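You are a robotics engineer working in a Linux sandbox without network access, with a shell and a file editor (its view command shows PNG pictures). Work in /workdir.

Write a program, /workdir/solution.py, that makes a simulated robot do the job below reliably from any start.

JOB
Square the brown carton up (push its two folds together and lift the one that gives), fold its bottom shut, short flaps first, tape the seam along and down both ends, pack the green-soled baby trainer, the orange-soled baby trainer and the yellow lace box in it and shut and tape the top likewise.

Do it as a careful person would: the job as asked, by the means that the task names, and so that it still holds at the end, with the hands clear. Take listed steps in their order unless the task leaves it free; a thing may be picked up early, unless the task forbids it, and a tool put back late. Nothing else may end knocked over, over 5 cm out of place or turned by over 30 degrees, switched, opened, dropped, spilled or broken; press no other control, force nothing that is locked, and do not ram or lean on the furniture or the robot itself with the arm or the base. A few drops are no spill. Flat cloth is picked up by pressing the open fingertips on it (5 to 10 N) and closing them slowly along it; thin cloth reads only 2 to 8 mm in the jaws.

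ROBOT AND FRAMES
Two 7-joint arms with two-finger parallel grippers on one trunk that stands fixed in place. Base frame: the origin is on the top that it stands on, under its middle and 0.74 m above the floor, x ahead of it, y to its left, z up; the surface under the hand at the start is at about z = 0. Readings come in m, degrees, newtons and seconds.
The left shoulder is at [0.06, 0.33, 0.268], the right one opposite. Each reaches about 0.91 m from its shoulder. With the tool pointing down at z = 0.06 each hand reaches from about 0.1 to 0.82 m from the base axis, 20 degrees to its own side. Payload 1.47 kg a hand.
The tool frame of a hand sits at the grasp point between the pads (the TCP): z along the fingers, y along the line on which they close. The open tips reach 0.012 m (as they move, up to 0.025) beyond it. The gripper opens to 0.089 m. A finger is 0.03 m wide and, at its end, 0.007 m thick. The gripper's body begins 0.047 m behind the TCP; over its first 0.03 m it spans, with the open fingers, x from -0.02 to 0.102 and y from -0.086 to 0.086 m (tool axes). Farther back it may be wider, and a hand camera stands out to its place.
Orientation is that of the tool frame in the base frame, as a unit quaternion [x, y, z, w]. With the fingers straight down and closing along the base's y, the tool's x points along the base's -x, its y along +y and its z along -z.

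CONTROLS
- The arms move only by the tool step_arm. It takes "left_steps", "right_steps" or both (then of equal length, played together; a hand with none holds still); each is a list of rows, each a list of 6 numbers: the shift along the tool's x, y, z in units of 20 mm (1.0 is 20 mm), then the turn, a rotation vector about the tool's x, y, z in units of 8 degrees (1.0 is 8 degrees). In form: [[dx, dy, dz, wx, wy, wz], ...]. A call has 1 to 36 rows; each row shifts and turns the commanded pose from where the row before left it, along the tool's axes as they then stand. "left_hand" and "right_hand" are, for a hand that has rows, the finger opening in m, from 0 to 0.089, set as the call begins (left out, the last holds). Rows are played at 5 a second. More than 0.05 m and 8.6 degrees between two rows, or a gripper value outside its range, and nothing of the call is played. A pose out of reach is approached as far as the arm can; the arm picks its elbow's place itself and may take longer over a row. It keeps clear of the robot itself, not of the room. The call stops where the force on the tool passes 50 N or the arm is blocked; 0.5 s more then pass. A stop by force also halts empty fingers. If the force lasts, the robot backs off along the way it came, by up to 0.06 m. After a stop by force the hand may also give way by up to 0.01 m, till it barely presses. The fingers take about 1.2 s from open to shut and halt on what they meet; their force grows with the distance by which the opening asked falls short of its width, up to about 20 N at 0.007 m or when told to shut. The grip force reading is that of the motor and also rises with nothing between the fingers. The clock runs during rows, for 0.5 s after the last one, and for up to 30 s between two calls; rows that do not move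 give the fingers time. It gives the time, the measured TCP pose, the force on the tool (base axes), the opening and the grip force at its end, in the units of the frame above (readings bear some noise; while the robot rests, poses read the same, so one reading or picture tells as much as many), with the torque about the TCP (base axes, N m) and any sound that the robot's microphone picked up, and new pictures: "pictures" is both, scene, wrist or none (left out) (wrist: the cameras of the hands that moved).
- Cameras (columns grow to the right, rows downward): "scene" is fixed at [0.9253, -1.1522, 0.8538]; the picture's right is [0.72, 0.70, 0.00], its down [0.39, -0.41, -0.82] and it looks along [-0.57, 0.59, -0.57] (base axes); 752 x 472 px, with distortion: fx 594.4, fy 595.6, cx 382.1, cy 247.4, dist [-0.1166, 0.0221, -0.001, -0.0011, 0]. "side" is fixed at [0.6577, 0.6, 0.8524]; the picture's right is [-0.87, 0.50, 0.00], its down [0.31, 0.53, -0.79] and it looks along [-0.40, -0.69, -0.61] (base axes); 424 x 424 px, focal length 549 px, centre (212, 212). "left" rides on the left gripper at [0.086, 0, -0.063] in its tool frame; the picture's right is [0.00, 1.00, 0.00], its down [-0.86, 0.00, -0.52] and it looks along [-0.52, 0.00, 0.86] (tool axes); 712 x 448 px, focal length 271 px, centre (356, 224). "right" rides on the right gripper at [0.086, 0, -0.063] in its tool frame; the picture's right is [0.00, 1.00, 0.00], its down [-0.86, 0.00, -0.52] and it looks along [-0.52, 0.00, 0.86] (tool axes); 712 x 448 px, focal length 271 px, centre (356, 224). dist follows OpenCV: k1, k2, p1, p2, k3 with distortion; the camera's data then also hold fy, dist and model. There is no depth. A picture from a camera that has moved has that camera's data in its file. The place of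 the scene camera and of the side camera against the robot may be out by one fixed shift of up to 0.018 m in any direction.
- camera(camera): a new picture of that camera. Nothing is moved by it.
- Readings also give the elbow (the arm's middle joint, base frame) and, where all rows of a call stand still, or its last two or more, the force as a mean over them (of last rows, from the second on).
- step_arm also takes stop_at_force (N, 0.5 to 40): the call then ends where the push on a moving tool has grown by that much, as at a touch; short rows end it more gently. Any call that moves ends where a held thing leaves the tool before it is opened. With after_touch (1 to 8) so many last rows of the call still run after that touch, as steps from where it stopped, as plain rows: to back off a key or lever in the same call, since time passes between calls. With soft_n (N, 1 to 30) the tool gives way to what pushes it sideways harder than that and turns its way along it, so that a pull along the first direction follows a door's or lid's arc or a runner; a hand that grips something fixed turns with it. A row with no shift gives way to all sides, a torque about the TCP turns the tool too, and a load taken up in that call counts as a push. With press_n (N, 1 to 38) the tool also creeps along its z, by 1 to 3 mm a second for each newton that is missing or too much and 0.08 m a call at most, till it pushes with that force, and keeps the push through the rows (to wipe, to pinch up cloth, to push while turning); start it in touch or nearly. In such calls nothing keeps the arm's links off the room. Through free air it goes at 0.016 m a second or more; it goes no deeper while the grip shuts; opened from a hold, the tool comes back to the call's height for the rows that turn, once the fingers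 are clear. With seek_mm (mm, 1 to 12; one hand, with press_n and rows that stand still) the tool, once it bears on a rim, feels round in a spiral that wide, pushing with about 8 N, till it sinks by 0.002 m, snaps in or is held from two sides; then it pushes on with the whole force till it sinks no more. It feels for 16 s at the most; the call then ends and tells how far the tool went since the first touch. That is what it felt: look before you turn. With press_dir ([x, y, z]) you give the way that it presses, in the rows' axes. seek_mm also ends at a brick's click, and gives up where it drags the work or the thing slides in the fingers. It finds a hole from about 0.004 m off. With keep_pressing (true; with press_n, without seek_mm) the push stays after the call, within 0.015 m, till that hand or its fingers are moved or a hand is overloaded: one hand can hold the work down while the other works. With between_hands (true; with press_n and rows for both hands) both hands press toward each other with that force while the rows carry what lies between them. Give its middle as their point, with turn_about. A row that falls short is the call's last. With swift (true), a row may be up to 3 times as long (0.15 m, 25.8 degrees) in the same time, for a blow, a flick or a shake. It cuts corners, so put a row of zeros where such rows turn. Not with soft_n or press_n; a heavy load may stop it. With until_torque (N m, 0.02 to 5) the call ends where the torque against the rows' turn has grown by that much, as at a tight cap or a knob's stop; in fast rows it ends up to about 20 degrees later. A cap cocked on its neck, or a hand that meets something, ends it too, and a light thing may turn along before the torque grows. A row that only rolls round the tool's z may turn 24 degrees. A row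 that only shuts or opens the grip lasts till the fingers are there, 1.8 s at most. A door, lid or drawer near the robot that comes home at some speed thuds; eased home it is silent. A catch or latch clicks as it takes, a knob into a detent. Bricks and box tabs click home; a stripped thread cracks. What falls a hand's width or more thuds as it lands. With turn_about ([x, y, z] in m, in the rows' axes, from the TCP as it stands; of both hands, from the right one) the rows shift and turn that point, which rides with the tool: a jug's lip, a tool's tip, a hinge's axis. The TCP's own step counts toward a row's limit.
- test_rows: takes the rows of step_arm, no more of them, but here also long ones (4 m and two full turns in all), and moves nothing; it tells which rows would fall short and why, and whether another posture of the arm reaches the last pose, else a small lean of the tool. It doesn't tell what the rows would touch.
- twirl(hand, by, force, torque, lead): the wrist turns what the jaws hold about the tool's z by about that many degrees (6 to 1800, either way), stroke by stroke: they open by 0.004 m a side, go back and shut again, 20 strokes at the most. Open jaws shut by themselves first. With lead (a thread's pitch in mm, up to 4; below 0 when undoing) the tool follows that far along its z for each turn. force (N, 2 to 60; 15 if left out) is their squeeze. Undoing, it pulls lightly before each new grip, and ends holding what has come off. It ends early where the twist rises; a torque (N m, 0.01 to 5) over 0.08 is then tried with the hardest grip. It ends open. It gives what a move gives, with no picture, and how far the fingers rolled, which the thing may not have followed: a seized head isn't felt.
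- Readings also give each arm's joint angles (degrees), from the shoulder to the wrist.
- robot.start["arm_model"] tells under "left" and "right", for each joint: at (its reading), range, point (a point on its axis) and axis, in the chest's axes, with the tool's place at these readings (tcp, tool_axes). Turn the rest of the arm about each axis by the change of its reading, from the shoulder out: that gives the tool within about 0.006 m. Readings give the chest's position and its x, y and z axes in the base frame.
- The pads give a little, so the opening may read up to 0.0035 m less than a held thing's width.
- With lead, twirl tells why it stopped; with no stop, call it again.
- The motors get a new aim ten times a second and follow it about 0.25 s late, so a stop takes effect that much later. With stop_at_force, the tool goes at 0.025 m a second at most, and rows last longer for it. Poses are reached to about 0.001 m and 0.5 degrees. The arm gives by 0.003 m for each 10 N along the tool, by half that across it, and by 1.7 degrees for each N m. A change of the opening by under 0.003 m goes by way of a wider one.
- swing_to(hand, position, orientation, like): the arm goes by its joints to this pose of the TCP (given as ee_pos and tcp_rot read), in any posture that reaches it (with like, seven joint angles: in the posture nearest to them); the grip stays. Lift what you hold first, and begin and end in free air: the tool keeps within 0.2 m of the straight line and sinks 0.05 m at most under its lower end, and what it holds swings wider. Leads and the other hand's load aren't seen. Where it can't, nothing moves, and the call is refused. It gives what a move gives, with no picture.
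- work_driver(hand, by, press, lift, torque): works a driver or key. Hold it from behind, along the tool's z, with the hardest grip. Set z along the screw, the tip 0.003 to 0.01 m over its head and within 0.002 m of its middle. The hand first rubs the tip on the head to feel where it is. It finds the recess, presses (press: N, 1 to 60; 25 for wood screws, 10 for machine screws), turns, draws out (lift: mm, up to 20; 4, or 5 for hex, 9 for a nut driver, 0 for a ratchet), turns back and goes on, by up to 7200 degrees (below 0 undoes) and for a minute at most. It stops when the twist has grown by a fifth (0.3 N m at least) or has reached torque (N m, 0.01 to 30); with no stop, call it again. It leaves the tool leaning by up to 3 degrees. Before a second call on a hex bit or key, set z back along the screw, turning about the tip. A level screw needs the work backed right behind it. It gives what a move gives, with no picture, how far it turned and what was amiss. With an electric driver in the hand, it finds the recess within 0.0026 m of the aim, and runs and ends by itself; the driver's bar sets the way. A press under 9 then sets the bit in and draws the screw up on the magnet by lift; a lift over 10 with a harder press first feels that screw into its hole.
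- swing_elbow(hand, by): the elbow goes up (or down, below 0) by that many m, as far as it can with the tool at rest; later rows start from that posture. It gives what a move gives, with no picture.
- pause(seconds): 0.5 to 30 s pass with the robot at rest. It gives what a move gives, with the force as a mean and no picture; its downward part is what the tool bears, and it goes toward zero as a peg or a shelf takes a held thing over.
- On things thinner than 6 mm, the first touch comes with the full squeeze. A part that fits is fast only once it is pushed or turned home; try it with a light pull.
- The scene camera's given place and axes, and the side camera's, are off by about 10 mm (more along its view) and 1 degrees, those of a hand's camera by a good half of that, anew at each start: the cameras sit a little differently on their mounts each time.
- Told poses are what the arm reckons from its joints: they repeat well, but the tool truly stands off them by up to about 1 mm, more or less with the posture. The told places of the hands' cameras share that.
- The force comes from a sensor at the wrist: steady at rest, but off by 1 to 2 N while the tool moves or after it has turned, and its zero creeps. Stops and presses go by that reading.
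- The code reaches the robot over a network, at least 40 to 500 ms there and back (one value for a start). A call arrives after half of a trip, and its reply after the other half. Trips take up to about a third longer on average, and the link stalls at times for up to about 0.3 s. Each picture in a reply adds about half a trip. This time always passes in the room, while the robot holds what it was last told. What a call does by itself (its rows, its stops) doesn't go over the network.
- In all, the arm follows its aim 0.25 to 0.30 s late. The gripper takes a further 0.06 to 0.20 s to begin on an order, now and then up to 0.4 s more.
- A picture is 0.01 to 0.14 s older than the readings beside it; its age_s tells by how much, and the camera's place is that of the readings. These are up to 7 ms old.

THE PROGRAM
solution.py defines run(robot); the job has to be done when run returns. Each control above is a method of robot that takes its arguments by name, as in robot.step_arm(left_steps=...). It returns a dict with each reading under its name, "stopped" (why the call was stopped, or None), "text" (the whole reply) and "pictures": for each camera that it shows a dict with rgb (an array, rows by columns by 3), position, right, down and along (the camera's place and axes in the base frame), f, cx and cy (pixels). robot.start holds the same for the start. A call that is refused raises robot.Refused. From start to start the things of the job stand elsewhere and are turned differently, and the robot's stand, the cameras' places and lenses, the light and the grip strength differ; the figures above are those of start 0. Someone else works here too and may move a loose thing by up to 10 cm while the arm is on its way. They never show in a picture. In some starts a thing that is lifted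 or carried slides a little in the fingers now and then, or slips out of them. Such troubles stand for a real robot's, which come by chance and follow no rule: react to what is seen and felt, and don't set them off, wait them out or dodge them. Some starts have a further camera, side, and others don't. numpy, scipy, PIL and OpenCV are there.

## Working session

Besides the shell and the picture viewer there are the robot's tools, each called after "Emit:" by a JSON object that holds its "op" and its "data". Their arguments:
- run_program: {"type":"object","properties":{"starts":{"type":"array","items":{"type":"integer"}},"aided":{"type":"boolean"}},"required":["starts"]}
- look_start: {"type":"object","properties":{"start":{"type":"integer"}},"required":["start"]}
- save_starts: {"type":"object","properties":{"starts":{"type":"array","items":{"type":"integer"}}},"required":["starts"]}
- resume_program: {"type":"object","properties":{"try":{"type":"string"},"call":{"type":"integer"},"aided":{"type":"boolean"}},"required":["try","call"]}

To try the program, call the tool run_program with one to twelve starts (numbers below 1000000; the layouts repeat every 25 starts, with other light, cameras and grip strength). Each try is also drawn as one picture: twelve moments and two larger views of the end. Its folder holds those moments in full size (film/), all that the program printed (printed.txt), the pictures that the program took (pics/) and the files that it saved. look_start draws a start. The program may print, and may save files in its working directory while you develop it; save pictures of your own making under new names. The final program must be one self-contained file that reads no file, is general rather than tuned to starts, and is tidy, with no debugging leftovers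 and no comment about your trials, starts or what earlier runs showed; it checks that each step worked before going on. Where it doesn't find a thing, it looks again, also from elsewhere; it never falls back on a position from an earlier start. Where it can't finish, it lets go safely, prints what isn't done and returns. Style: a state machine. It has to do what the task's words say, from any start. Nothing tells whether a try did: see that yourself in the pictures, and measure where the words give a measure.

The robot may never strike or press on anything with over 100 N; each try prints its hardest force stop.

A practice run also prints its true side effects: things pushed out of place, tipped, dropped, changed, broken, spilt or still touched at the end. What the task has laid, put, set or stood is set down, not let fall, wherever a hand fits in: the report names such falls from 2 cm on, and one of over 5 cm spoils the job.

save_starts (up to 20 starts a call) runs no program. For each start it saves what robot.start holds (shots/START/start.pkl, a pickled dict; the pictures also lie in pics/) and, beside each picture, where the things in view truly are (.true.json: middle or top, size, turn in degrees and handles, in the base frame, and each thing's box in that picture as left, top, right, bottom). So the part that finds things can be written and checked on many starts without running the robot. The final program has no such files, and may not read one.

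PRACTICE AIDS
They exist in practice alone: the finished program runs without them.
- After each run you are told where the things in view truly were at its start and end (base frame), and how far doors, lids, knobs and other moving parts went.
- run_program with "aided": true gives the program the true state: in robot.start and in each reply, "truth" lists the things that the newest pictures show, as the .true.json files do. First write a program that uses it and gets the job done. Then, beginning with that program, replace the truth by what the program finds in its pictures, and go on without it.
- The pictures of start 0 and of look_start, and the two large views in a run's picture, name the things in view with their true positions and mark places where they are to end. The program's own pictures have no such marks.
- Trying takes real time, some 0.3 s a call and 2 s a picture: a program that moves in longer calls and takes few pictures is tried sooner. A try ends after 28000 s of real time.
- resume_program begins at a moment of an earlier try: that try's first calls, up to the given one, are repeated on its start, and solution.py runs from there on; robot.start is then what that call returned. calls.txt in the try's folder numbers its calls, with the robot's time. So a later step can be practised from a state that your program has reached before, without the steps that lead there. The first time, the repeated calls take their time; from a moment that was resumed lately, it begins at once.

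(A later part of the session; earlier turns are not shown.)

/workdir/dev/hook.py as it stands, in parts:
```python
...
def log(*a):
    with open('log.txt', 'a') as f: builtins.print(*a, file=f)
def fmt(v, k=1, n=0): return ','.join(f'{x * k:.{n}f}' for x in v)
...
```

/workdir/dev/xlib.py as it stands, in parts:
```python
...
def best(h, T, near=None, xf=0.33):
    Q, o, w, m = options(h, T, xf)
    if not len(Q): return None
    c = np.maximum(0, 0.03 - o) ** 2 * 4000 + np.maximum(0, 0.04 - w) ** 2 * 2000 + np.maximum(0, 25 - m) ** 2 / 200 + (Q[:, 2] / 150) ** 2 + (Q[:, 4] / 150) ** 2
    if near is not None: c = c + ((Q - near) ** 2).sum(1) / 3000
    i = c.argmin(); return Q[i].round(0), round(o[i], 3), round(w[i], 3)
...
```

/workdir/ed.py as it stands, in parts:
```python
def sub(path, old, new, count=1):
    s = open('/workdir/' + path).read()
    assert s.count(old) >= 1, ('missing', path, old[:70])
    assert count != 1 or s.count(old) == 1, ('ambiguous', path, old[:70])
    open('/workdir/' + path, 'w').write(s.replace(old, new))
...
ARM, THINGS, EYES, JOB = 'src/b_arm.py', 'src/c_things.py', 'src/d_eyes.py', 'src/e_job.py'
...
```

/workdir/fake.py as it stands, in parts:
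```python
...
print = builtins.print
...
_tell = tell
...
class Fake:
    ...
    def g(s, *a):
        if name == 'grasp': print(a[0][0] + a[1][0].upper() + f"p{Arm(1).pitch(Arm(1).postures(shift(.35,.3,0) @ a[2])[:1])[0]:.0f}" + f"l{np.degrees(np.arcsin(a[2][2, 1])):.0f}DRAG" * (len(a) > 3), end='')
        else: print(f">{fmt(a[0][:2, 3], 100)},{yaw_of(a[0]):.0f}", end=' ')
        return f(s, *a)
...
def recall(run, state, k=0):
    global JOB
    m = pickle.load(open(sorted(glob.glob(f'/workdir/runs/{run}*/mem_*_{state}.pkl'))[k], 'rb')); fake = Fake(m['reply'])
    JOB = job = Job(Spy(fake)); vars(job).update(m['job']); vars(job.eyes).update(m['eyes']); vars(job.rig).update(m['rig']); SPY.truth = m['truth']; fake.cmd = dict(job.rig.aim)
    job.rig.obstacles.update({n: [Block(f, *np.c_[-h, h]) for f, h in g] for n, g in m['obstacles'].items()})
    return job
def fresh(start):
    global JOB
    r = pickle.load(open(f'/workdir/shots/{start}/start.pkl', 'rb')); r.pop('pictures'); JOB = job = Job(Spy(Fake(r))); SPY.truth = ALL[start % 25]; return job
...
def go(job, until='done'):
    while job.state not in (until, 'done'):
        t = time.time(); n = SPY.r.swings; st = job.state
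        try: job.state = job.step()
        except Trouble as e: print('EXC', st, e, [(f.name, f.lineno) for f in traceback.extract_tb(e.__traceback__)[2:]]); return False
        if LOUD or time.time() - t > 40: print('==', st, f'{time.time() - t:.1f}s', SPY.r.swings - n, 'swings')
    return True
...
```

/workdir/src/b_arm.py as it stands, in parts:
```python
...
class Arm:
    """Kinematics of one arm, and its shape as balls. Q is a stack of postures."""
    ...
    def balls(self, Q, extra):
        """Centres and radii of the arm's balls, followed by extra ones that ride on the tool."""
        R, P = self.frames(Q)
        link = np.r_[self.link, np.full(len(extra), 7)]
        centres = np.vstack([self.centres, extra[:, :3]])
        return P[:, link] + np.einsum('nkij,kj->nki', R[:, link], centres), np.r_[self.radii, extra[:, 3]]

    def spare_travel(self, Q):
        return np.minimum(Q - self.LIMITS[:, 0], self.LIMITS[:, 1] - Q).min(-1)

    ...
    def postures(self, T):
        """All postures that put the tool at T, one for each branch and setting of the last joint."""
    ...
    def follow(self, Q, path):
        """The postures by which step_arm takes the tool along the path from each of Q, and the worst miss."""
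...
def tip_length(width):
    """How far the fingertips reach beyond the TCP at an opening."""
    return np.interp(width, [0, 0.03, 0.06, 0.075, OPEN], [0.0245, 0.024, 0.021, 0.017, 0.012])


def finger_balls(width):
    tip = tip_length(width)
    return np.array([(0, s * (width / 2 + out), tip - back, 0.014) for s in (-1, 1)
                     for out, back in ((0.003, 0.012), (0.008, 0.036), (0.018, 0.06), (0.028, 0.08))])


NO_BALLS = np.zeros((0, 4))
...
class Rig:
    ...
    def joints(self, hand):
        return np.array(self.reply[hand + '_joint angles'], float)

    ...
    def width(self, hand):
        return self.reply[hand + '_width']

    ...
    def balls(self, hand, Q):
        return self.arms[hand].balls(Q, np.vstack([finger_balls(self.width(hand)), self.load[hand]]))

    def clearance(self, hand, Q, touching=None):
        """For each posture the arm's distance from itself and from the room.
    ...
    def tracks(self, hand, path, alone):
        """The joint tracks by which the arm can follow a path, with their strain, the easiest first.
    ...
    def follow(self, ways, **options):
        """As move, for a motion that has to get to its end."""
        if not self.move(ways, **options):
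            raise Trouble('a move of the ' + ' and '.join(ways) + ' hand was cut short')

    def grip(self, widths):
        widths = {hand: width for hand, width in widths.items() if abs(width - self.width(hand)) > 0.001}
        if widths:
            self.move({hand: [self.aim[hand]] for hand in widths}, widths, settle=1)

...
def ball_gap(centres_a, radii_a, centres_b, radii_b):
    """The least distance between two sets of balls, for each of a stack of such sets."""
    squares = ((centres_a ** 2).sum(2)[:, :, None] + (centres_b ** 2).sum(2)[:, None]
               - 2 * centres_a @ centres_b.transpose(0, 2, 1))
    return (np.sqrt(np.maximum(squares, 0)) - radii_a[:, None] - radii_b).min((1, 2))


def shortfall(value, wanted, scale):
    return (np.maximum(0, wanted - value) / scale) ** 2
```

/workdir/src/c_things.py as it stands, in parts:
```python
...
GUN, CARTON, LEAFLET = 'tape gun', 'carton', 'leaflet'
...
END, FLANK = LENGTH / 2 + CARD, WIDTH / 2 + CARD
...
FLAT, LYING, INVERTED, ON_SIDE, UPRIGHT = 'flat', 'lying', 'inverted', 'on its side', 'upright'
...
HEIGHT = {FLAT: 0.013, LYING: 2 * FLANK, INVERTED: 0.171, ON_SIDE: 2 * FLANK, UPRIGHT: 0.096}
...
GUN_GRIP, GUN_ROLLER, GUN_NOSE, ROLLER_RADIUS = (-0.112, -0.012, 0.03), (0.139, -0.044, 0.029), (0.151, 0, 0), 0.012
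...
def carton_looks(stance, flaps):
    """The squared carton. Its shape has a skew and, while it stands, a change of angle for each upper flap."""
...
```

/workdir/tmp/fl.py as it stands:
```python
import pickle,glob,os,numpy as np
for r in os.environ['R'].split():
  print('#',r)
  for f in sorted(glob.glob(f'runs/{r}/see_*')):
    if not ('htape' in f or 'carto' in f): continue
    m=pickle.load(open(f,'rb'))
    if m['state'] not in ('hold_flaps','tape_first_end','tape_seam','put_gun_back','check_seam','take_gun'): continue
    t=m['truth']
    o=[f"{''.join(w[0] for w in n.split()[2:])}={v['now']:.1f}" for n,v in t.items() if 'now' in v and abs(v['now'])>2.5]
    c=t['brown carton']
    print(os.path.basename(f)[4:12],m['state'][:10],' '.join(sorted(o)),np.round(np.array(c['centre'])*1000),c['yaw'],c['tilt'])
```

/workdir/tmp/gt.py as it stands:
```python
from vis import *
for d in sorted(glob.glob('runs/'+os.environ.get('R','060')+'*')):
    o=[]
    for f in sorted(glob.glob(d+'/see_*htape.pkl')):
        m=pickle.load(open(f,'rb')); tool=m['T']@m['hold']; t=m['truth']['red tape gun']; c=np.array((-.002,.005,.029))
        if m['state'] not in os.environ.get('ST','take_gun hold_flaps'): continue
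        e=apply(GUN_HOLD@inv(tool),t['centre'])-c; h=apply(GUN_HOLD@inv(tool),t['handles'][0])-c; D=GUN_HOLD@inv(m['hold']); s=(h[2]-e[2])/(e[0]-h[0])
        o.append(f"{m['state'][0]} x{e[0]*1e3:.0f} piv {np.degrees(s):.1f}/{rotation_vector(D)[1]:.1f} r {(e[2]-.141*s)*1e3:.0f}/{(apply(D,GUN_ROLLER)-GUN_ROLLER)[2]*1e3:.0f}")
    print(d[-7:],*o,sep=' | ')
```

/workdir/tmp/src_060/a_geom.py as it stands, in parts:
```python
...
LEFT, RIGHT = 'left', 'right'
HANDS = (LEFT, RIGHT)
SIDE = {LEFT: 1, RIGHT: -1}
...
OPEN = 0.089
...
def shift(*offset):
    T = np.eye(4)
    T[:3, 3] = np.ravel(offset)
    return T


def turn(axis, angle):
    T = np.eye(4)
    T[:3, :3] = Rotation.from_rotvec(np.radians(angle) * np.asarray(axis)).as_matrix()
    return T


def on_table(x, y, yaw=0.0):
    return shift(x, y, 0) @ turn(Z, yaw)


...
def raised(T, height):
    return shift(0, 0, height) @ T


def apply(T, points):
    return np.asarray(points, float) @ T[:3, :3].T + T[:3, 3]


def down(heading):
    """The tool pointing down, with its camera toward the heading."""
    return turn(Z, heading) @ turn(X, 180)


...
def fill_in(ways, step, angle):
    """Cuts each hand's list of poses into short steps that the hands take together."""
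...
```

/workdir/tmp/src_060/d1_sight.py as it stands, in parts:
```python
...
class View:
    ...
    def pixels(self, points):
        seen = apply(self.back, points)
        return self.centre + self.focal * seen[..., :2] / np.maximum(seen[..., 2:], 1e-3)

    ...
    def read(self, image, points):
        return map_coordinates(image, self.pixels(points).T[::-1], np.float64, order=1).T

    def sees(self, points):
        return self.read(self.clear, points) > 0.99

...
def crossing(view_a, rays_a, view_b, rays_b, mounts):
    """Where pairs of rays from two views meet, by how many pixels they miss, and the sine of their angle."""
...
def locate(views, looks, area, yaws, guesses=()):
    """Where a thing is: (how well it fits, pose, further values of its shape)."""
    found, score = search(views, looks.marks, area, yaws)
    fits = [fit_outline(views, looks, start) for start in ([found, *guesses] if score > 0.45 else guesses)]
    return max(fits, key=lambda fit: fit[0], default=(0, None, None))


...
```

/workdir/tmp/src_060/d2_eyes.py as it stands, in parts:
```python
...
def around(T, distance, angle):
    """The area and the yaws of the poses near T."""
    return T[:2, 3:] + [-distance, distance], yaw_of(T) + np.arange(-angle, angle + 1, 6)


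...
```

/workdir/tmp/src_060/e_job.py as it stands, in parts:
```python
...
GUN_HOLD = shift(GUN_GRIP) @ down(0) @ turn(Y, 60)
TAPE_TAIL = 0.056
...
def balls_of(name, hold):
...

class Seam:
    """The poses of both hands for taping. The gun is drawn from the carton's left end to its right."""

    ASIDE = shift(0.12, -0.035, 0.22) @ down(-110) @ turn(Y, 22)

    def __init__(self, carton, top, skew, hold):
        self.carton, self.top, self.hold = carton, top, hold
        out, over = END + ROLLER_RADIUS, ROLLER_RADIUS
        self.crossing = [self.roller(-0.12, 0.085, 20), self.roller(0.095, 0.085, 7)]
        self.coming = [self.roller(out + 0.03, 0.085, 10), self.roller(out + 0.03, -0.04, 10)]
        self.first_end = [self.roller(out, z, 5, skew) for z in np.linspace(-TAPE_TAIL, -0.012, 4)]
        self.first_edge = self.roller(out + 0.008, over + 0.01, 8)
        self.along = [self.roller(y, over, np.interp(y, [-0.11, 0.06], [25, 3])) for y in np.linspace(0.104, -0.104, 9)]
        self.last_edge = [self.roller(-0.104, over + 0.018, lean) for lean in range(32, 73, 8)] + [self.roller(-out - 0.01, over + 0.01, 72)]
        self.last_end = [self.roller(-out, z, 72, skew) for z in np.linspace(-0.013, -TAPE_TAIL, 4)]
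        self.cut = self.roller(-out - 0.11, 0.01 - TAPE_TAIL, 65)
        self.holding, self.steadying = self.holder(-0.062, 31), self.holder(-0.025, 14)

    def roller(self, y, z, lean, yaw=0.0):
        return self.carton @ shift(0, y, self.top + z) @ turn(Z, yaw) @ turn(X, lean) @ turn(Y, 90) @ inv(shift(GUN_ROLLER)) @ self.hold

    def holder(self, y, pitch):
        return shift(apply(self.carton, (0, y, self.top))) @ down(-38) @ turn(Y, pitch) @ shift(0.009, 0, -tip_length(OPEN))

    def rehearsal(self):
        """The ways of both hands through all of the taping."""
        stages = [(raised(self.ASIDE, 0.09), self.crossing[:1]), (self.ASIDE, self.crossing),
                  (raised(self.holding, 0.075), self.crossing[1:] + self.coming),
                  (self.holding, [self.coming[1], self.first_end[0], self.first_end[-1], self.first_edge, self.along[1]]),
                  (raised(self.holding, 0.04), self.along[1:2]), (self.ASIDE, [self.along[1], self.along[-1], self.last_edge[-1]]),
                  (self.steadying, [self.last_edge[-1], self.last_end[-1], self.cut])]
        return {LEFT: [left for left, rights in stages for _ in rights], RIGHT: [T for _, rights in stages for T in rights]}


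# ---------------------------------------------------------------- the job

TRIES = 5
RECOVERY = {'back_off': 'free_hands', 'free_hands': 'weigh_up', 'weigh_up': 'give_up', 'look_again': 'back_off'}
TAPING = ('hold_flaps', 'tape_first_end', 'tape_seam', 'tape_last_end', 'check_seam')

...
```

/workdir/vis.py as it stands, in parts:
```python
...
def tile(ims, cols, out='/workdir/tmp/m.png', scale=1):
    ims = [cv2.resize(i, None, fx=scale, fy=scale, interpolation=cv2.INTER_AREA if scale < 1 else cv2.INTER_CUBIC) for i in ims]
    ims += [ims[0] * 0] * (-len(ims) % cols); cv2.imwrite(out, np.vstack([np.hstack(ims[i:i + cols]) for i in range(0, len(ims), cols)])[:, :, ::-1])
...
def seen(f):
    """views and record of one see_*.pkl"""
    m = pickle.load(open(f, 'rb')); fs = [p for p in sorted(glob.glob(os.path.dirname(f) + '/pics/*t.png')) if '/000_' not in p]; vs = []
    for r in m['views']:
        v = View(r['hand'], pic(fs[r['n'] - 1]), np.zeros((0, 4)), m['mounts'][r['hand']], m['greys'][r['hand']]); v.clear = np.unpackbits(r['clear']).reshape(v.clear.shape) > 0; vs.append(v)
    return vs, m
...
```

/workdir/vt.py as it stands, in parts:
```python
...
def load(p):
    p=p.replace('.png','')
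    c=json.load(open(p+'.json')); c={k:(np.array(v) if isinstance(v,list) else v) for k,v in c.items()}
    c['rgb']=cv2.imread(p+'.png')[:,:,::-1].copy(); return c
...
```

```bash
cd /workdir && cat > tmp/plans.py <<'EOF'
exec(open('fake.py').read())
PLAN_LIMIT=0
def tell(rig, ways, touching, c, tr, tag=''):
    if tag not in ('tour','carton','grasp','lay_down','slide'): _tell(rig, ways, touching, c, tr, JOB.state)
job=fresh(int(os.environ.get('S',13))); go(job)
EOF
python3 - < tmp/plans.py | cut -c1-190; python3 - <<'EOF'
import pickle,glob
for f in sorted(glob.glob('/workdir/runs/060_start13/mem_*')):
    if any(k in f for k in ('fold_last','stand_up','tape_first','fold_long','pin_s')): r=pickle.load(open(f,'rb'))['reply']; print(f[-24:],[round(x) for x in r['left_joint angles']],[round(x) for x in r['right_joint angles']])
EOF
```

```text
oRp-15>31,33,0 gRp-0>31,25,180 lRp-30>32,17,-180     plan square_up 10.0 mut 134 | l 125,54,-103,147,-121,-67,-110 o/r 91,15 lim 19 | r 98,32,-101,151,-134,-61,140 o/r 97,55 lim 25
    plan stand_up 5.0 mut 177 | l 20,-49,22,155,27,63,115 o/r 70,75 lim 17 | r 83,-82,-39,160,-38,85,160 o/r 71,52 lim 12
    plan fold_short_flaps 1.5 mut 92 | l 36,-48,-11,150,17,70,115 o/r 96,89 lim 22 | r 1,-51,2,150,27,85,90 o/r 72,127 lim 17
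    plan fold_long_flaps 12.4 mut 28 | l 49,-15,-18,123,25,67,115 o/r 128,64 lim 38 | r 12,-46,18,140,-144,-67,-75 o/r 75,98 lim 27
    plan take_gun 1.4 mut 397 | r -14,-53,-96,150,6,45,-110 o/r 110,21 lim 28
    plan hold_flaps 4.4 mut 40 | l 39,-41,26,140,36,66,-60 o/r 84,30 lim 29 | r -5,-17,6,90,28,134,10 o/r 73,83 lim 44
    plan put_gun_back 0.9 mut 391 | r -9,10,-30,88,-16,106,-45 o/r 112,21 lim 29
    plan lay_on_side 0.7 mut 177 | l 34,-38,2,150,15,64,120 o/r 98,60 lim 22 | r -9,-51,25,153,32,80,90 o/r 71,36 lim 19
    plan set_upright 0.5 mut 177 | l 36,-35,-1,150,13,62,120 o/r 100,55 lim 23 | r -9,-48,25,152,31,77,90 o/r 74,35 lim 20
lLp-8    plan pack 0.5 mut 180 | l 72,-15,-6,134,-26,63,-10 o/r 124,71 lim 35
oLp-18    plan pack 0.3 mut 150 | l 13,6,45,107,3,94,-35 o/r 113,77 lim 39
gLp20    plan pack 0.5 mut 167 | l 23,-25,32,140,30,46,-55 o/r 90,91 lim 29
    plan fold_short_flaps 2.8 mut 96 | l 2,-47,18,159,42,71,90 o/r 73,116 lim 18 | r 1,-50,4,161,30,74,85 o/r 71,116 lim 14
    plan pin_short_flaps 8.5 mut 29 | l 32,-12,-2,132,33,58,105 o/r 112,64 lim 29 | r 49,-22,9,144,4,58,-125 o/r 109,72 lim 28
    plan fold_last_flap 6.8 mut 57 | r 127,-83,-43,163,-63,75,-155 o/r 68,90 lim 10
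   !! fold_last_flap:629 r own 77 room 132 mut 64 lim 3 q 112,-95,-40,164,-56,82,-172
    plan take_gun 1.5 mut 397 | r -14,-53,-96,150,6,45,-110 o/r 110,21 lim 28
    plan hold_flaps 5.2 mut 39 | l 39,-41,26,140,36,66,-60 o/r 71,26 lim 27 | r -2,-23,5,108,25,123,5 o/r 93,41 lim 49
    plan put_gun_back 0.9 mut 391 | r -9,10,-30,88,-16,106,-45 o/r 112,21 lim 29
13/mem_0179_stand_up.pkl [155, 76, -144, 160, 62, 99, 78] [109, -53, -42, 144, 148, -62, -93]
0214_fold_long_flaps.pkl [29, -42, 4, 144, 28, 69, 116] [5, -49, 10, 146, 33, 83, 98]
_0263_tape_first_end.pkl [2, -18, 65, 145, 0, 15, 33] [31, 12, 22, 80, 25, 100, 50]
0481_pin_short_flaps.pkl [8, -41, 23, 152, 44, 66, 98] [80, -73, -48, 159, -30, 67, 153]
_0504_fold_last_flap.pkl [42, -11, -2, 151, 46, 39, 95] [58, -23, 1, 144, 0, 60, -120]
_0544_tape_first_end.pkl [-35, -19, 105, 147, 12, 2, 25] [12, 9, 44, 98, 20, 84, 48]
```

```bash
cd /workdir && cat > tmp/gap.py <<'EOF'
exec(open('fake.py').read())
def near(qs,ws,loads):
    A={h:Arm(SIDE[h]) for h in HANDS}
    B={h:A[h].balls(np.array(qs[h]),np.vstack([finger_balls(ws[h]),loads[h]])) for h in HANDS}
    d=norm(B[LEFT][0][0][:,None]-B[RIGHT][0][0][None],axis=2)-B[LEFT][1][:,None]-B[RIGHT][1]
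    lk=lambda i:(A[LEFT].link[i] if i<len(A[LEFT].link) else 'x%d'%(i-len(A[LEFT].link)))
    i,j=np.unravel_index(d.argmin(),d.shape); return f'{d[i,j]*1e3:.0f} L{lk(i)}({fmt(B[LEFT][0][0][i],1000)}) R{lk(j)}({fmt(B[RIGHT][0][0][j],1000)})'
EOF
(cat tmp/gap.py; cat <<'EOF'
for r,k in (('060_start2',1),('060_start22',1),('060_start11',0),('060_start2',0),('060_start19',1),('060_start13',0),('060_start13',1)):
    fs=sorted(glob.glob(f'runs/{r}/mem_*_tape_seam.pkl')); m=pickle.load(open(fs[k],'rb')); rep=m['reply']
    print(r,k,fmt(rep['left_joint angles']),near({h:rep[h+'_joint angles'] for h in HANDS},{h:rep[h+'_width'] for h in HANDS},{LEFT:NO_BALLS,RIGHT:balls_of(GUN,m['job']['held'][2])}),fmt(rep['right_ft_force']))
for r in ('060_start4','060_start6'):
  for f in sorted(glob.glob(f'runs/{r}/mem_*_back_off.pkl')):
    m=pickle.load(open(f,'rb')); rep=m['reply']
    print(r,m['job']['interrupted'],near({h:rep[h+'_joint angles'] for h in HANDS},{h:rep[h+'_width'] for h in HANDS},{LEFT:NO_BALLS,RIGHT:NO_BALLS}))
job=recall('060_start13','hold_flaps',0); job.held=(GUN,RIGHT,GUN_HOLD); job.rig.load[RIGHT]=balls_of(GUN,GUN_HOLD)
for st in ('tape_first_end','tape_seam'):
    go(job,st); print(fmt(job.rig.joints(LEFT)),near({h:job.rig.joints(h) for h in HANDS},{h:job.rig.width(h) for h in HANDS},job.rig.load))
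EOF
) | python3 -
```

```text
060_start2 1 -34,-18,102,148,-4,2,39 2 L6(205,59,307) Rx31(255,66,275) 5,-2,-10
060_start22 1 -33,-18,102,148,-4,2,39 3 L6(204,58,307) Rx31(254,66,275) 0,-1,-19
060_start11 0 2,-18,65,145,-1,14,33 -6 L6(200,62,374) Rx31(245,68,352) 2,0,-5
060_start2 0 1,-17,65,145,-2,15,33 -3 L6(205,62,374) Rx31(254,69,352) 5,-2,-6
060_start19 1 -35,-19,105,147,12,2,25 9 L6(194,62,296) Rx31(258,67,279) -1,1,-5
060_start13 0 2,-18,66,145,-0,15,33 -1 L6(196,61,374) Rx31(247,67,353) 2,-0,-6
060_start13 1 -36,-19,106,147,12,2,25 1 L6(195,62,296) Rx31(251,64,280) 1,-0,-4
060_start4 tape_first_end 8 L6(195,63,373) Rx5(254,87,366)
060_start6 tape_first_end 11 L6(199,61,375) Rx4(255,93,356)
060_start6 tape_last_end 148 Lx7(219,-109,249) R2(74,-256,268)
    plan hold_flaps 6.6 mut 34 | l 39,-41,26,140,36,66,-60 o/r 83,30 lim 29 | r 1,-16,3,89,27,134,10 o/r 73,84 lim 43
-7,-31,78,144,38,21,5 54 L6(156,60,359) Rx4(259,97,371)
-7,-31,78,144,38,21,5 32 L6(156,60,359) Rx31(245,66,350)
```

```bash
cd /workdir && cat > tmp/sv.py <<'EOF'
from vis import *
def unfolded(vs,m,res=.001):
    C=m['places'][CARTON]; top=HEIGHT[m['stance']]; out=[]
    fit,C,_=locate(vs,carton_looks(m['stance'],m['flaps']),*around(C,.03,12),[C])
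    s,x=np.meshgrid(np.arange(END+.092,-END-.092,-res),np.arange(.07,-.07,-res))
    P=apply(C,np.stack([x,np.clip(s,-END,END),top-np.maximum(np.abs(s)-END,0)],-1))
    im=np.zeros(P.shape,np.uint8)
    for v in vs:
        uv=v.pixels(P).astype(np.float32); a=cv2.remap(v.rgb,uv[...,0],uv[...,1],cv2.INTER_CUBIC); k=(s*SIDE[v.hand]>0); a[~v.sees(P)]//=3; im[k]=a[k]
    return im
EOF
(cat tmp/sv.py; cat <<'EOF'
ims=[]
for f in sorted(glob.glob('runs/060*/see_*carto.pkl')):
    m=pickle.load(open(f,'rb'))
    if m['state']=='check_seam':
        vs,m=seen(f); im=unfolded(vs,m); cv2.putText(im,f[9:17]+m['stance'][:3],(2,12),0,.4,(255,255,255)); ims.append(im)
tile(ims,3,scale=1.15)
EOF
) | python3 -
```

```text
(no output)
```

View /workdir/tmp/m.png

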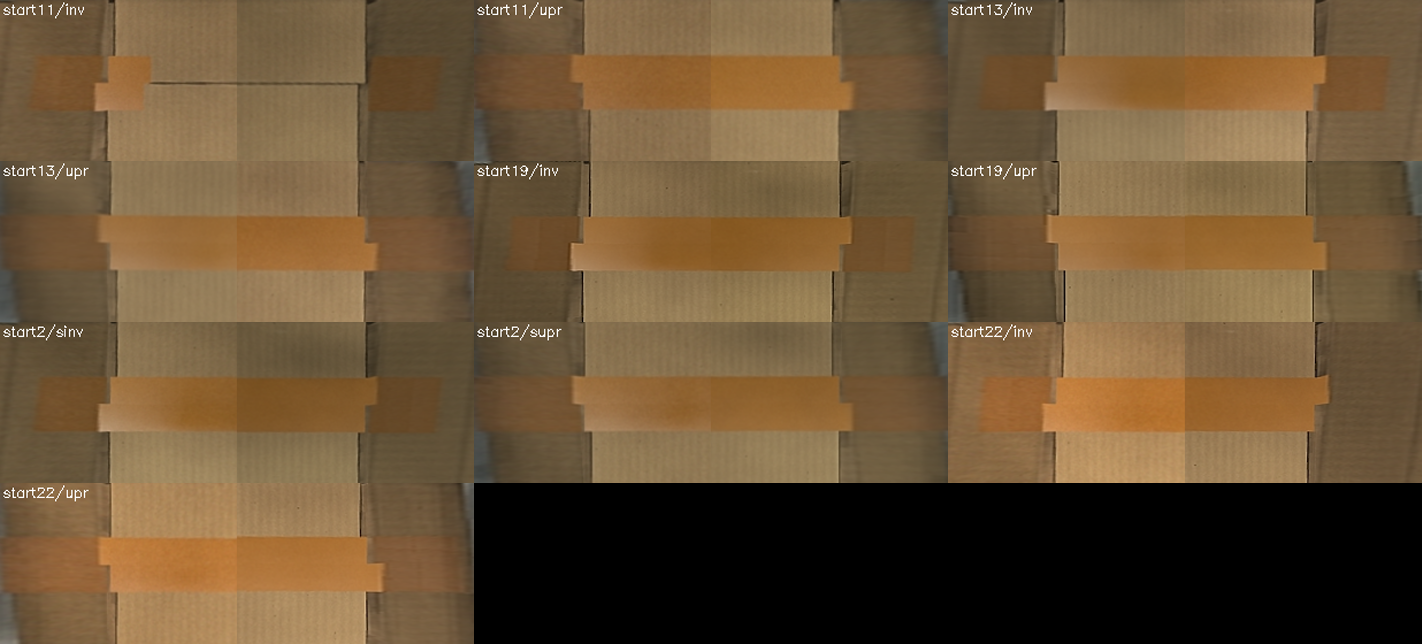

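```bash
cd /workdir && (cat tmp/sv.py; cat <<'EOF'
for f in sorted(glob.glob('runs/0[56]*/see_*carto.pkl')):
    m=pickle.load(open(f,'rb'))
    if m['state']=='check_seam':
        try: vs,m=seen(f)
        except Exception as e: continue
        C=m['places'][CARTON]; top=HEIGHT[m['stance']]
        fit,C,_=locate(vs,carton_looks(m['stance'],m['flaps']),*around(C,.03,12),[C]); o=[]
        for v in vs:
            red=np.log((v.rgb[...,0]+1.)/(v.rgb[...,1]+1.)); oo=[]
            for s in (.01,.03,.05,.07,.09,.135,.15):
                def r(xs): return np.median(v.read(red,apply(C,[(x,SIDE[v.hand]*min(s+d,END),top-max(s+d-END,0)) for x in xs for d in (-.004,0,.004)])))
                oo.append(r((-.015,-.011,-.007,.007,.011,.015))-r((-.045,-.04,-.035,.035,.04,.045)))
            o+=oo[::-SIDE[v.hand]]
        print(f[5:17],m['stance'][:3],fmt(o,100))
EOF
) | python3 -
```

```text
057_start1/s inv 18,17,15,18,22,21,22,21,21,21,19,20,15,15
057_start3/s inv 12,13,15,17,20,20,20,22,22,21,21,21,15,14
057_start3/s upr 9,-0,18,18,18,18,19,21,21,21,21,20,12,11
057_start7/s inv 16,18,13,17,20,21,22,22,21,21,21,20,16,16
057_start7/s upr 13,13,16,17,18,19,19,21,20,20,20,20,14,13
059_start11/ inv -0,0,18,19,21,21,21,23,23,22,21,20,16,16
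059_start13/ inv 16,17,16,18,20,21,21,22,22,22,20,20,16,17
059_start16/ inv 15,15,16,17,20,21,20,22,21,20,20,20,14,14
059_start16/ upr 13,14,14,16,18,20,19,20,20,20,20,20,12,11
059_start2/s inv 14,16,14,16,19,22,21,21,22,21,20,20,16,16
059_start22/ inv 16,18,18,20,22,21,21,22,20,20,19,20,15,14
059_start22/ upr 12,13,17,18,19,19,19,20,20,20,20,19,11,10
059_start8/s inv 16,16,16,18,21,21,22,22,22,21,20,19,16,15
060_start11/ inv 15,15,16,0,0,0,-0,0,-0,1,0,0,16,16
060_start11/ upr 13,13,17,19,19,20,20,21,21,21,20,20,12,10
060_start13/ inv 16,17,15,17,20,21,21,22,22,20,20,19,17,16
060_start13/ upr 14,14,15,16,17,19,18,20,20,20,20,19,13,12
060_start19/ inv 15,15,15,18,20,21,21,23,22,21,20,20,15,15
060_start19/ upr 13,13,16,17,18,19,19,20,20,20,20,19,11,11
060_start2/s inv 16,16,14,16,20,22,21,22,22,21,21,21,16,15
060_start2/s upr 13,13,13,15,17,20,18,20,20,20,21,20,13,13
060_start22/ inv 16,17,17,19,20,21,21,21,20,20,19,20,-0,-1
060_start22/ upr 13,13,17,18,19,19,18,19,18,19,19,18,12,11
```

```bash
cd /workdir && for r in 059 060; do R=$r ST="take_gun hold_flaps put_gun_back" python3 - < tmp/gt.py | sed 's/piv //g' | cut -c1-220; done
```

```text
start10
start11 | t x5 0.2/0.0 r -1/-0 | t x4 2.2/0.0 r -10/-0 | h x3 2.0/0.0 r -10/-0 | p x4 2.6/0.0 r -11/-0 | t x5 -0.3/0.0 r 1/-0 | t x5 3.6/0.0 r -15/-0 | h x3 3.0/0.0 r -13/-0 | t x4 -0.3/0.0 r 1/-0 | t x4 2.9/0.0 r -14/-0
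start12
start13 | t x1 -0.0/0.0 r 1/-0 | t x3 3.6/0.0 r -14/-0 | h x6 3.4/0.0 r -14/-0 | p x7 3.7/0.0 r -14/-0 | t x1 0.0/0.0 r -0/-0 | t x3 4.3/0.0 r -17/-0 | h x3 4.0/0.0 r -16/-0
start16 | t x2 0.2/0.0 r -1/-0 | t x3 1.7/0.0 r -8/-0 | h x3 2.3/0.0 r -9/-0 | p x4 2.8/0.0 r -12/-0 | t x2 0.2/0.0 r -1/-0 | t x1 1.4/0.0 r -7/-0 | h x2 1.8/0.0 r -7/-0 | p x4 2.1/0.0 r -10/-0
_start2 | t x3 -0.1/0.0 r 1/-0 | t x3 2.1/0.0 r -9/-0 | h x3 2.5/0.0 r -9/-0 | p x3 2.4/0.0 r -10/-0
start22 | t x3 0.0/0.0 r 0/-0 | t x3 2.0/0.0 r -8/-0 | h x3 2.3/0.0 r -8/-0 | p x3 2.1/0.0 r -8/-0 | t x2 -0.0/0.0 r 0/-0 | t x3 2.3/0.0 r -9/-0 | t x3 0.0/0.0 r 0/-0 | t x3 2.3/0.0 r -9/-0 | h x4 2.4/0.0 r -9/-0 | p x4 
_start4
_start6
_start8 | t x2 -0.1/0.0 r 1/-0 | t x3 1.3/0.0 r -5/-0 | h x3 1.9/0.0 r -6/-0 | p x3 1.8/0.0 r -7/-0 | t x2 0.1/0.0 r -0/-0 | t x2 1.1/0.0 r -5/-0 | h x2 1.0/0.0 r -3/-0
start10 | t x3 2.8/2.3 r -12/-13 | h x3 2.5/2.0 r -10/-12 | t x3 3.1/2.3 r -13/-11 | h x3 2.7/2.7 r -11/-11
start11 | t x7 3.5/3.1 r -20/-20 | h x8 3.2/2.9 r -18/-20 | p x7 0.9/-0.8 r -9/-11 | t x4 2.9/2.2 r -13/-13 | h x3 3.3/2.3 r -14/-14 | p x4 3.2/2.0 r -14/-18
start13 | t x4 0.1/-0.2 r -8/-9 | h x6 -0.2/0.3 r -7/-8 | p x7 -0.4/-1.5 r -6/-9 | t x1 4.0/4.5 r -15/-17 | h x1 4.1/3.7 r -16/-17 | p x2 4.1/2.6 r -16/-21
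start19 | t x7 2.8/2.0 r -11/-11 | h x12 3.2/2.8 r -12/-13 | t x3 6.1/5.6 r -25/-26 | h x3 6.2/6.0 r -25/-26 | p x5 6.9/5.7 r -29/-31 | t x2 3.0/2.4 r -13/-13 | h x2 2.9/2.5 r -11/-14 | p x2 3.3/1.7 r -13/-17
_start2 | t x3 2.0/2.0 r -8/-8 | h x3 2.3/2.0 r -9/-9 | p x3 0.9/-0.0 r -3/-4 | t x3 1.6/1.6 r -7/-7 | h x3 2.3/1.8 r -8/-8 | p x3 1.3/-0.7 r -4/-4
start21 | t x3 5.4/5.6 r -22/-24 | h x3 5.3/4.5 r -21/-24
start22 | t x3 2.4/2.6 r -9/-9 | h x3 2.2/1.5 r -8/-9 | p x4 2.8/1.9 r -10/-9 | t x2 2.2/1.7 r -10/-8 | h x3 1.7/1.0 r -7/-7 | p x2 -0.1/-0.4 r -0/-1
_start4 | t x3 5.4/8.3 r -22/-20 | h x3 5.4/8.5 r -21/-20
_start6 | t x2 1.9/2.7 r -8/-7 | h x2 2.1/2.4 r -8/-7 | t x3 1.9/2.1 r -8/-10 | h x3 2.0/2.3 r -8/-11
_start8
```

```bash
cd /workdir && grep -m1 -B8 -A24 "== tape_first_end" runs/060_start10/log.txt | cut -c1-120; R="060_start10" python3 - < tmp/fl.py
```

```text
  244 st l 266,-101,189 F -1,-1,12 w91 | 
  245 st l 266,-101,187 F -0,-2,12 w91 | 
  246 st l 266,-101,185 F -0,-2,12 w91 | 
  247 st l 266,-101,184 F -1,-1,15 w91 | 
  248 st l 266,-101,184 F -1,1,18 w91 | 
  249 st l 267,-102,184 F -2,3,23 w92 | 
  250 st l 267,-102,184 F -2,5,27 w92 | 
    held q0.88 pivot 2.0 roller 6,-0,-12 e -3,-0,3 w21.8
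== tape_first_end t=488 call 251
  252 st r 272,113,373 F 0,-2,-4 w22 | 
  253 st r 273,104,374 F 1,-2,-3 w22 | 
  254 st r 273,98,373 F 0,-2,-4 w22 | 
  255 st r 273,93,373 F 1,0,-3 w22 | 
  256 st r 273,90,374 F 1,1,-4 w22 | 
  257 st r 273,89,388 F 0,1,-4 w22 | 
  258 st r 273,89,403 F 1,1,-4 w22 | 
  259 st r 274,88,418 F 0,2,-4 w22 |  heard: rip
  260 st r 273,109,418 F 0,-3,-4 w22 | 
    roll inv first 4.2 skew -2.2: 0.4 0.6 2.5 3.8 3.6 3.5 4.1* -0.3
  261 st r 273,113,373 F 1,-2,-4 w22 |  heard: snap
  262 st r 274,105,374 F 0,-2,-4 w22 | 
  263 st r 273,96,374 F 0,-2,-4 w22 | 
  264 st r 273,90,374 F 0,0,-3 w22 | 
  265 st r 273,90,374 F 0,0,-4 w22 | 
  266 st r 273,90,374 F 0,0,-4 w22 | 
  267 st r 273,90,374 F 0,0,-4 w22 | 
    roll inv first 5.2 skew -2.2: -0.2 0.1 2.3 2.2 2.3 2.3
EXC ['tape_first_end', 'roll_on', 'roll_on'] the roller does not meet the carton
== back_off t=515 call 267
  268 st l 265,-93,201 F 0,-0,4 w89 | r 274,86,400 F -0,0,-4 w22 |  heard: rip stopped in row 8 (left hand): the held th
  269 st l 266,-67,298 F -0,0,0 w89 | r 272,60,505 F 0,-0,-4 w22 |  heard: rip
== free_hands t=523 call 269
    held q0.97 pivot 3.4 roller 0,-0,-12 e 4,0,-1 w21.8
# 060_start10
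0220_car take_gun bbf=44.3 bw=91.7 fbf=44.5 lbf=88.0 lw=88.3 rbf=88.0 rw=88.3 [189. -31. 122.] -91.0 90
0232_hta take_gun bbf=44.3 bw=91.7 fbf=44.5 lbf=88.0 lw=88.3 rbf=88.0 rw=88.3 [189. -31. 122.] -91.0 90
0251_hta hold_flaps bbf=90.3 btf=3.3 bw=92.0 fbf=90.3 lbf=90.1 lw=88.0 rbf=90.0 rw=88.0 [206. -36. 121.] -91.0 90
0306_car take_gun bbf=53.2 bw=90.8 fbf=53.1 lbf=87.7 lw=89.2 rbf=87.8 rw=89.2 [196. -64. 122.] -89.0 90
0320_car take_gun bbf=52.8 bw=90.1 fbf=52.9 lbf=87.2 lw=89.9 rbf=87.2 rw=89.9 [195. -35. 122.] -90.0 90
0331_hta take_gun bbf=52.8 bw=90.1 fbf=52.9 lbf=87.2 lw=89.9 rbf=87.2 rw=89.9 [195. -35. 122.] -90.0 90
0350_hta hold_flaps bbf=90.3 bw=91.0 fbf=90.3 lbf=90.2 lw=89.0 rbf=90.1 rw=89.0 [196. -35. 121.] -90.0 90
0381_hta tape_first bbf=90.3 bw=92.6 fbf=90.3 lbf=90.2 lw=87.4 rbf=90.1 rw=87.4 [193. -37. 121.] -88.0 90
0407_hta tape_seam bbf=90.3 bw=92.6 fbf=90.3 lbf=90.0 lw=87.4 rbf=90.0 rw=87.4 [191. -33. 122.] -88.0 90
```

```bash
cd /workdir && grep -m1 -A22 "== take_gun" runs/060_start10/log.txt | cut -c1-120; python3 - <<'EOF'
import pickle,glob,os,numpy as np
for d in sorted(glob.glob('runs/059*')+glob.glob('runs/060*')):
    o=[];last=None
    for f in sorted(glob.glob(d+'/see_*htape*')):
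        m=pickle.load(open(f,'rb')); c=m['truth']['brown carton']; c=np.r_[np.array(c['centre'][:2])*1000,c['yaw']]
        if m['state'] in('hold_flaps','tape_seam','put_gun_back'): o.append(m['state'][0]+':'+','.join('%.0f'%x for x in c-last))
        if m['state']=='take_gun': last=c
    print(d[5:],*o)
EOF
```

```text
== take_gun t=420 call 214
  218 st l 256,100,370 F -0,0,-0 w89 | r 255,-169,369 F 0,-2,0 w89 | 
    see carton inverted 266,-35 -1 s0.85 q0.92 e -0,-0,-0 -2,-0,-0,0,1 
  221 st r 255,-169,369 F 1,-2,0 w55 | 
    see tape g  161,-532 10 s0.96 q1.00 e -0,-6,-0  
  229 st r 53,-563,30 F -1,-2,0 w55 | 
  230 st r 53,-563,30 F -0,-2,1 w22 | 
  231 st r 342,-513,351 F 0,-2,-4 w22 | 
    held q0.92 pivot 2.3 roller 5,0,-13 e -2,-1,2 w21.8
== hold_flaps t=452 call 232
  233 st l 309,352,358 F -0,0,-0 w0 | 
  238 st l 120,-35,220 F -1,0,0 w0 | 
  239 st r 272,61,514 F 1,-2,-4 w22 | 
  240 st l 266,-98,261 F -0,0,-0 w0 | 
  241 st r 273,108,388 F 0,-2,-3 w22 | 
  242 st l 266,-98,261 F -1,0,-0 w89 | 
  243 st l 266,-100,191 F -0,-2,12 w91 | 
  244 st l 266,-101,189 F -1,-1,12 w91 | 
  245 st l 266,-101,187 F -0,-2,12 w91 | 
  246 st l 266,-101,185 F -0,-2,12 w91 | 
  247 st l 266,-101,184 F -1,-1,15 w91 | 
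  248 st l 266,-101,184 F -1,1,18 w91 | 
  249 st l 267,-102,184 F -2,3,23 w92 | 
059_start10
059_start11 h:-1,0,0 t:-1,2,0 p:-2,3,0 h:0,0,0 h:0,-1,0
059_start12
059_start13 h:-1,0,0 t:-2,2,0 p:-2,4,0 h:0,0,0 t:0,1,0
059_start16 h:-1,0,0 t:-1,2,0 p:-1,2,0 h:0,0,0 t:0,0,-1 p:0,0,-1
059_start2 h:0,-1,0 t:0,2,-1 p:0,3,-1
059_start22 h:-1,0,0 t:-1,2,0 p:-1,3,0 h:0,0,0 t:-1,0,0 p:0,0,0
059_start4
059_start6
059_start8 h:-1,0,0 t:-1,3,0 p:-2,4,0 h:0,0,0
060_start10 h:17,-5,0 h:1,0,0 t:-4,2,2
060_start11 h:0,0,0 t:-2,2,1 p:-2,3,1 h:0,-1,0 t:-1,0,0 p:-1,0,0
060_start13 h:1,-1,0 t:-1,1,0 p:-2,2,0 h:0,0,0 t:-1,1,-1 p:-1,1,-1
060_start19 h:2,0,0 h:2,0,0 t:-2,3,1 p:-2,3,1 h:0,0,0 t:0,-1,-1 p:0,-1,-1
060_start2 h:1,0,1 t:-3,2,1 p:-3,2,1 h:0,0,0 t:-1,0,0 p:0,0,0
060_start21 h:2,0,0
060_start22 h:14,-3,1 t:9,2,2 p:9,2,2 h:0,0,0 t:-1,0,0 p:-1,0,0
060_start4 h:2,0,0
060_start6 h:2,0,0 h:2,0,0 t:-4,2,1
060_start8
```

```bash
cd /workdir && python3 - <<'EOF'
from ed import *
import re
s=open(JOB).read()
a=s.index('class Seam:'); b=s.index('# ---------------------------------------------------------------- the job')
s=s[:a]+'''class Seam:
    """The poses of both hands for taping. The gun is drawn from the carton's left end to its right.

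    slip is how far the roller is, in the gun's frame, from where a true hold would have it.
    """

    ASIDE = shift(0.12, -0.035, 0.22) @ down(-110) @ turn(Y, 22)

    def __init__(self, carton, top, slip):
        self.carton, self.top, self.slip = carton, top, slip
        out, over = END + ROLLER_RADIUS, ROLLER_RADIUS
        self.crossing = [self.roller(-0.12, 0.085, 20), self.roller(0.095, 0.085, 7)]
        self.coming = [self.roller(out + 0.03, 0.085, 10), self.roller(out + 0.03, -0.04, 10)]
        self.first_end = [self.roller(out, z, 5) for z in np.linspace(-TAPE_TAIL, -0.012, 4)]
        self.first_edge = self.roller(out + 0.008, over + 0.01, 8)
        self.along = [self.roller(y, over, np.interp(y, [-0.11, 0.06], [25, 3])) for y in np.linspace(0.104, -0.104, 9)]
        self.last_edge = [self.roller(-0.104, over + 0.018, lean) for lean in range(32, 73, 8)] + [self.roller(-out - 0.01, over + 0.01, 72)]
        self.last_end = [self.roller(-out, z, 72) for z in np.linspace(-0.013, -TAPE_TAIL, 4)]
        self.cut = self.roller(-out - 0.11, 0.01 - TAPE_TAIL, 65)
        self.holding, self.steadying = self.holder(-0.062, -38, 31), self.holder(-0.025, -38, 14)
        self.over_flaps = [raised(self.ASIDE, max(top - 0.13, 0)), raised(self.holder(-0.062, -50, 31), 0.08)]

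    def roller(self, y, z, lean):
        return self.carton @ shift(0, y, self.top + z) @ turn(X, lean) @ turn(Y, 90) @ shift(-self.slip - GUN_ROLLER) @ GUN_HOLD

    def holder(self, y, heading, pitch):
        return shift(apply(self.carton, (0, y, self.top))) @ down(heading) @ turn(Y, pitch) @ shift(0.009, 0, -tip_length(OPEN))

    def rehearsal(self):
        """The ways of both hands through all of the taping."""
        stages = [(raised(self.ASIDE, 0.09), self.crossing[:1]), (self.ASIDE, self.crossing),
                  (self.over_flaps[0], self.crossing[1:]), (self.over_flaps[1], self.crossing[1:] + self.coming),
                  (self.holding, [self.coming[1], self.first_end[0], self.first_end[-1], self.first_edge, self.along[1]]),
                  (raised(self.holding, 0.04), self.along[1:2]), (self.ASIDE, [self.along[1], self.along[-1], self.last_edge[-1]]),
                  (self.steadying, [self.last_edge[-1], self.last_end[-1], self.cut])]
        return {LEFT: [left for left, rights in stages for _ in rights], RIGHT: [T for _, rights in stages for T in rights]}


'''+s[b:]
open(JOB,'w').write(s)
EOF
cat > tmp/hf.py <<'EOF'
exec(open('fake.py').read())
P=int(os.environ['P'])
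job=recall('060_start13','hold_flaps',1); rig=job.rig; rig.grip({LEFT:0}); arm=rig.arms[LEFT]; rig.load[RIGHT]=balls_of(GUN,GUN_HOLD)
cases=[(on_table(*C),HEIGHT[st],np.zeros(3)) for st in (UPRIGHT,INVERTED) for C in ((.282,-.03,-3.5),(.262,-.042,3.5))]
def r0(c):
    w=fill_in(Seam(*c).rehearsal(),.03,8)[RIGHT]; o=[]
    for st,Q in rig.tracks(RIGHT,w,False):
        a,b=(d.min() for d in rig.clearance(RIGHT,Q,[CARTON,LEAFLET])); o.append((st+shortfall(a,.072,.006)+shortfall(b,.025,.007),tuple(Q[0])))
    o=sorted(k for k in o if abs(k[1][0])<60); return np.array(o[0][1])
R0=[r0(c) for c in cases]
def ev(p,verbose=False):
    ax,ay,az,ah,ap,hy,hh,hp,sp,cy,sy,cl,oy,oh,op,sh=p; tot=[]
    for case,r0 in zip(cases,R0):
        s=Seam(*case); s.ASIDE=shift(ax,ay,az)@down(ah)@turn(Y,ap); s.crossing[1]=s.roller(cy,.085,cl)
        s.holding,s.steadying=s.holder(hy,hh,hp),s.holder(sy,sh,sp); s.over_flaps=[raised(s.ASIDE,max(s.top+.09-az,0)),raised(s.holder(oy,oh,op),.08)]
        w=fill_in(s.rehearsal(),.04,12); QR=rig.arms[RIGHT].follow(r0,w[RIGHT])[0][0]; bR=rig.balls(RIGHT,QR)
        st=arm.postures(w[LEFT][0]); st=st[(st[:,5]>0)&(st[:,1]<0)&(np.abs(st[:,2])<100)]
        if not len(st): return 99
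        Q,miss=arm.follow(st,w[LEFT]); best=(99,)
        for q,m in zip(Q,miss):
            c=shortfall(arm.spare_travel(q).min(),22,6)+(np.abs(np.diff(q,axis=0)).max()/25)**2+1000*(m>.01)+shortfall(q[:,5].min(),20,10)
            if c>min(best[0],10): continue
            bL=rig.balls(LEFT,q); g=ball_gap(*bL,*bR); mu=g.min()
            c+=shortfall(mu,.06,.011)
            if c>best[0]: continue
            cl_=rig.clearance(LEFT,q,[CARTON]); o,r=(d.min() for d in cl_); c+=shortfall(o,.072,.006)+shortfall(r,.03,.007)
            if c<best[0]: best=(c*10,mu*1e3,g.argmin(),q[:,5].min(),np.abs(np.diff(q,axis=0)).max(),o*1e3,r*1e3,cl_[0].argmin(),cl_[1].argmin(),*q[0])
        tot.append(best[0]/10)
        if verbose: print('   ',fmt(best[:9]),' ',fmt(best[9:]))
    return np.mean(tot)
p=np.array([.12,-.035,.22,-110,22,-.062,-38,31,14,.095,-.025,7,-.062,-50,31,-38]) if P==0 else np.array([.13,-.06,.22,-90,15,-.062,-38,20,14,.11,-.025,7,-.062,-50,20,-38])
lo=np.array([.11,-.15,.2,-120,-20,-.066,-60,5,0,.06,-.045,3,-.07,-70,0,-70]); hi=np.array([.15,0,.27,-20,45,-.04,-36,45,45,.156,0,15,-.04,-50,45,-30]); sg=(hi-lo)*.1; p=np.clip(p,lo,hi)
b=ev(p,True); t=time.time(); rng=np.random.default_rng(P); n=0
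while time.time()-t<420:
    q=np.clip(p+rng.normal(0,1,16)*sg*(rng.random(16)<.3),lo,hi); c=ev(q); n+=1
    if c<b: p,b=q,c
print(n,b,p); ev(p,True)
EOF
sed -i 's/best=(c\*10,/best=(c,/; s/tot.append(best\[0\]\/10)/tot.append(best[0])/' tmp/hf.py; ./par tmp/hf.py
```

```text
    9,36,17,3,28,68,38,34,30   39,-41,26,140,36,66,-60
    36,-3,17,3,21,70,47,25,29   49,-38,19,141,30,63,-55
    5,37,18,20,13,82,39,27,32   39,-41,26,140,36,66,-60
    18,14,18,21,13,85,27,27,29   39,-41,26,140,36,66,-60
374 5.729498619467843 [   0.123   -0.058    0.21  -110.393   18.234   -0.051  -40.913   29.047   13.534    0.1     -0.       5.709   -0.066  -50.      36.731  -46.786]
    4,47,31,7,17,70,29,25,6   31,-37,35,135,37,67,-60
    10,32,31,8,16,73,22,24,30   31,-37,35,135,37,67,-60
    2,47,32,25,11,83,29,27,40   31,-37,35,135,37,67,-60
    8,31,19,26,11,86,25,27,31   31,-37,35,135,37,67,-60
    16,35,16,24,19,83,8,53,7   22,-41,42,132,36,70,-40
    31,13,16,25,17,84,5,53,26   22,-41,42,132,36,70,-40
    16,33,17,37,10,99,8,52,7   22,-41,42,132,36,70,-40
    30,11,17,38,10,99,8,52,7   22,-41,42,132,36,70,-40
407 5.806993908684469 [   0.131   -0.037    0.2   -103.032   15.446   -0.054  -41.585   29.282   14.896    0.137   -0.042    7.823   -0.07   -50.      28.737  -30.   ]
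    3,49,30,6,18,71,31,32,5   27,-41,37,138,37,69,-55
    10,31,17,8,16,73,21,32,30   27,-41,37,138,37,69,-55
    1,49,31,24,10,83,31,26,5   27,-41,37,138,37,69,-55
    8,30,31,25,11,86,24,26,28   27,-41,37,138,37,69,-55
```

```bash
cd /workdir && python3 - <<'EOF'
from ed import *
sub(JOB,'''    def roller(self, y, z, lean):
        return self.carton @ shift(0, y, self.top + z) @ turn(X, lean) @ turn(Y, 90) @ shift(-self.slip - GUN_ROLLER) @ GUN_HOLD
''','''    def roller(self, y, z, lean):
        """The gun leans along the seam, and at the left end also a little away from the left arm."""
        upright = turn(Y, np.interp(y, [-0.05, 0.06], [0, 5])) @ turn(X, lean) @ turn(Y, 90)
        return self.carton @ shift(0, y, self.top + z) @ upright @ shift(-self.slip - GUN_ROLLER) @ GUN_HOLD
''')
EOF
python3 - <<'EOF'
s=open('/workdir/tmp/hf.py').read()
a=s.index('p=np.array'); b=s.index('\n',a)
s=s[:a]+'p=np.array([.125,-.05,.21,-108,18,-.055,-41,29,14,.11,-.02,7,-.066,-50,33,-42]) if P==0 else np.array([.13,-.04,.2,-103,15,-.054,-42,29,15,.13,-.03,8,-.07,-50,29,-38])'+s[b:]
open('/workdir/tmp/hf.py','w').write(s.replace('<420','<200'))
EOF
./par tmp/hf.py
```

```text
Traceback (most recent call last):
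  File "<stdin>", line 10, in <module>
  File "<stdin>", line 9, in r0
IndexError: list index out of range
Traceback (most recent call last):
  File "<stdin>", line 10, in <module>
  File "<stdin>", line 9, in r0
IndexError: list index out of range
```

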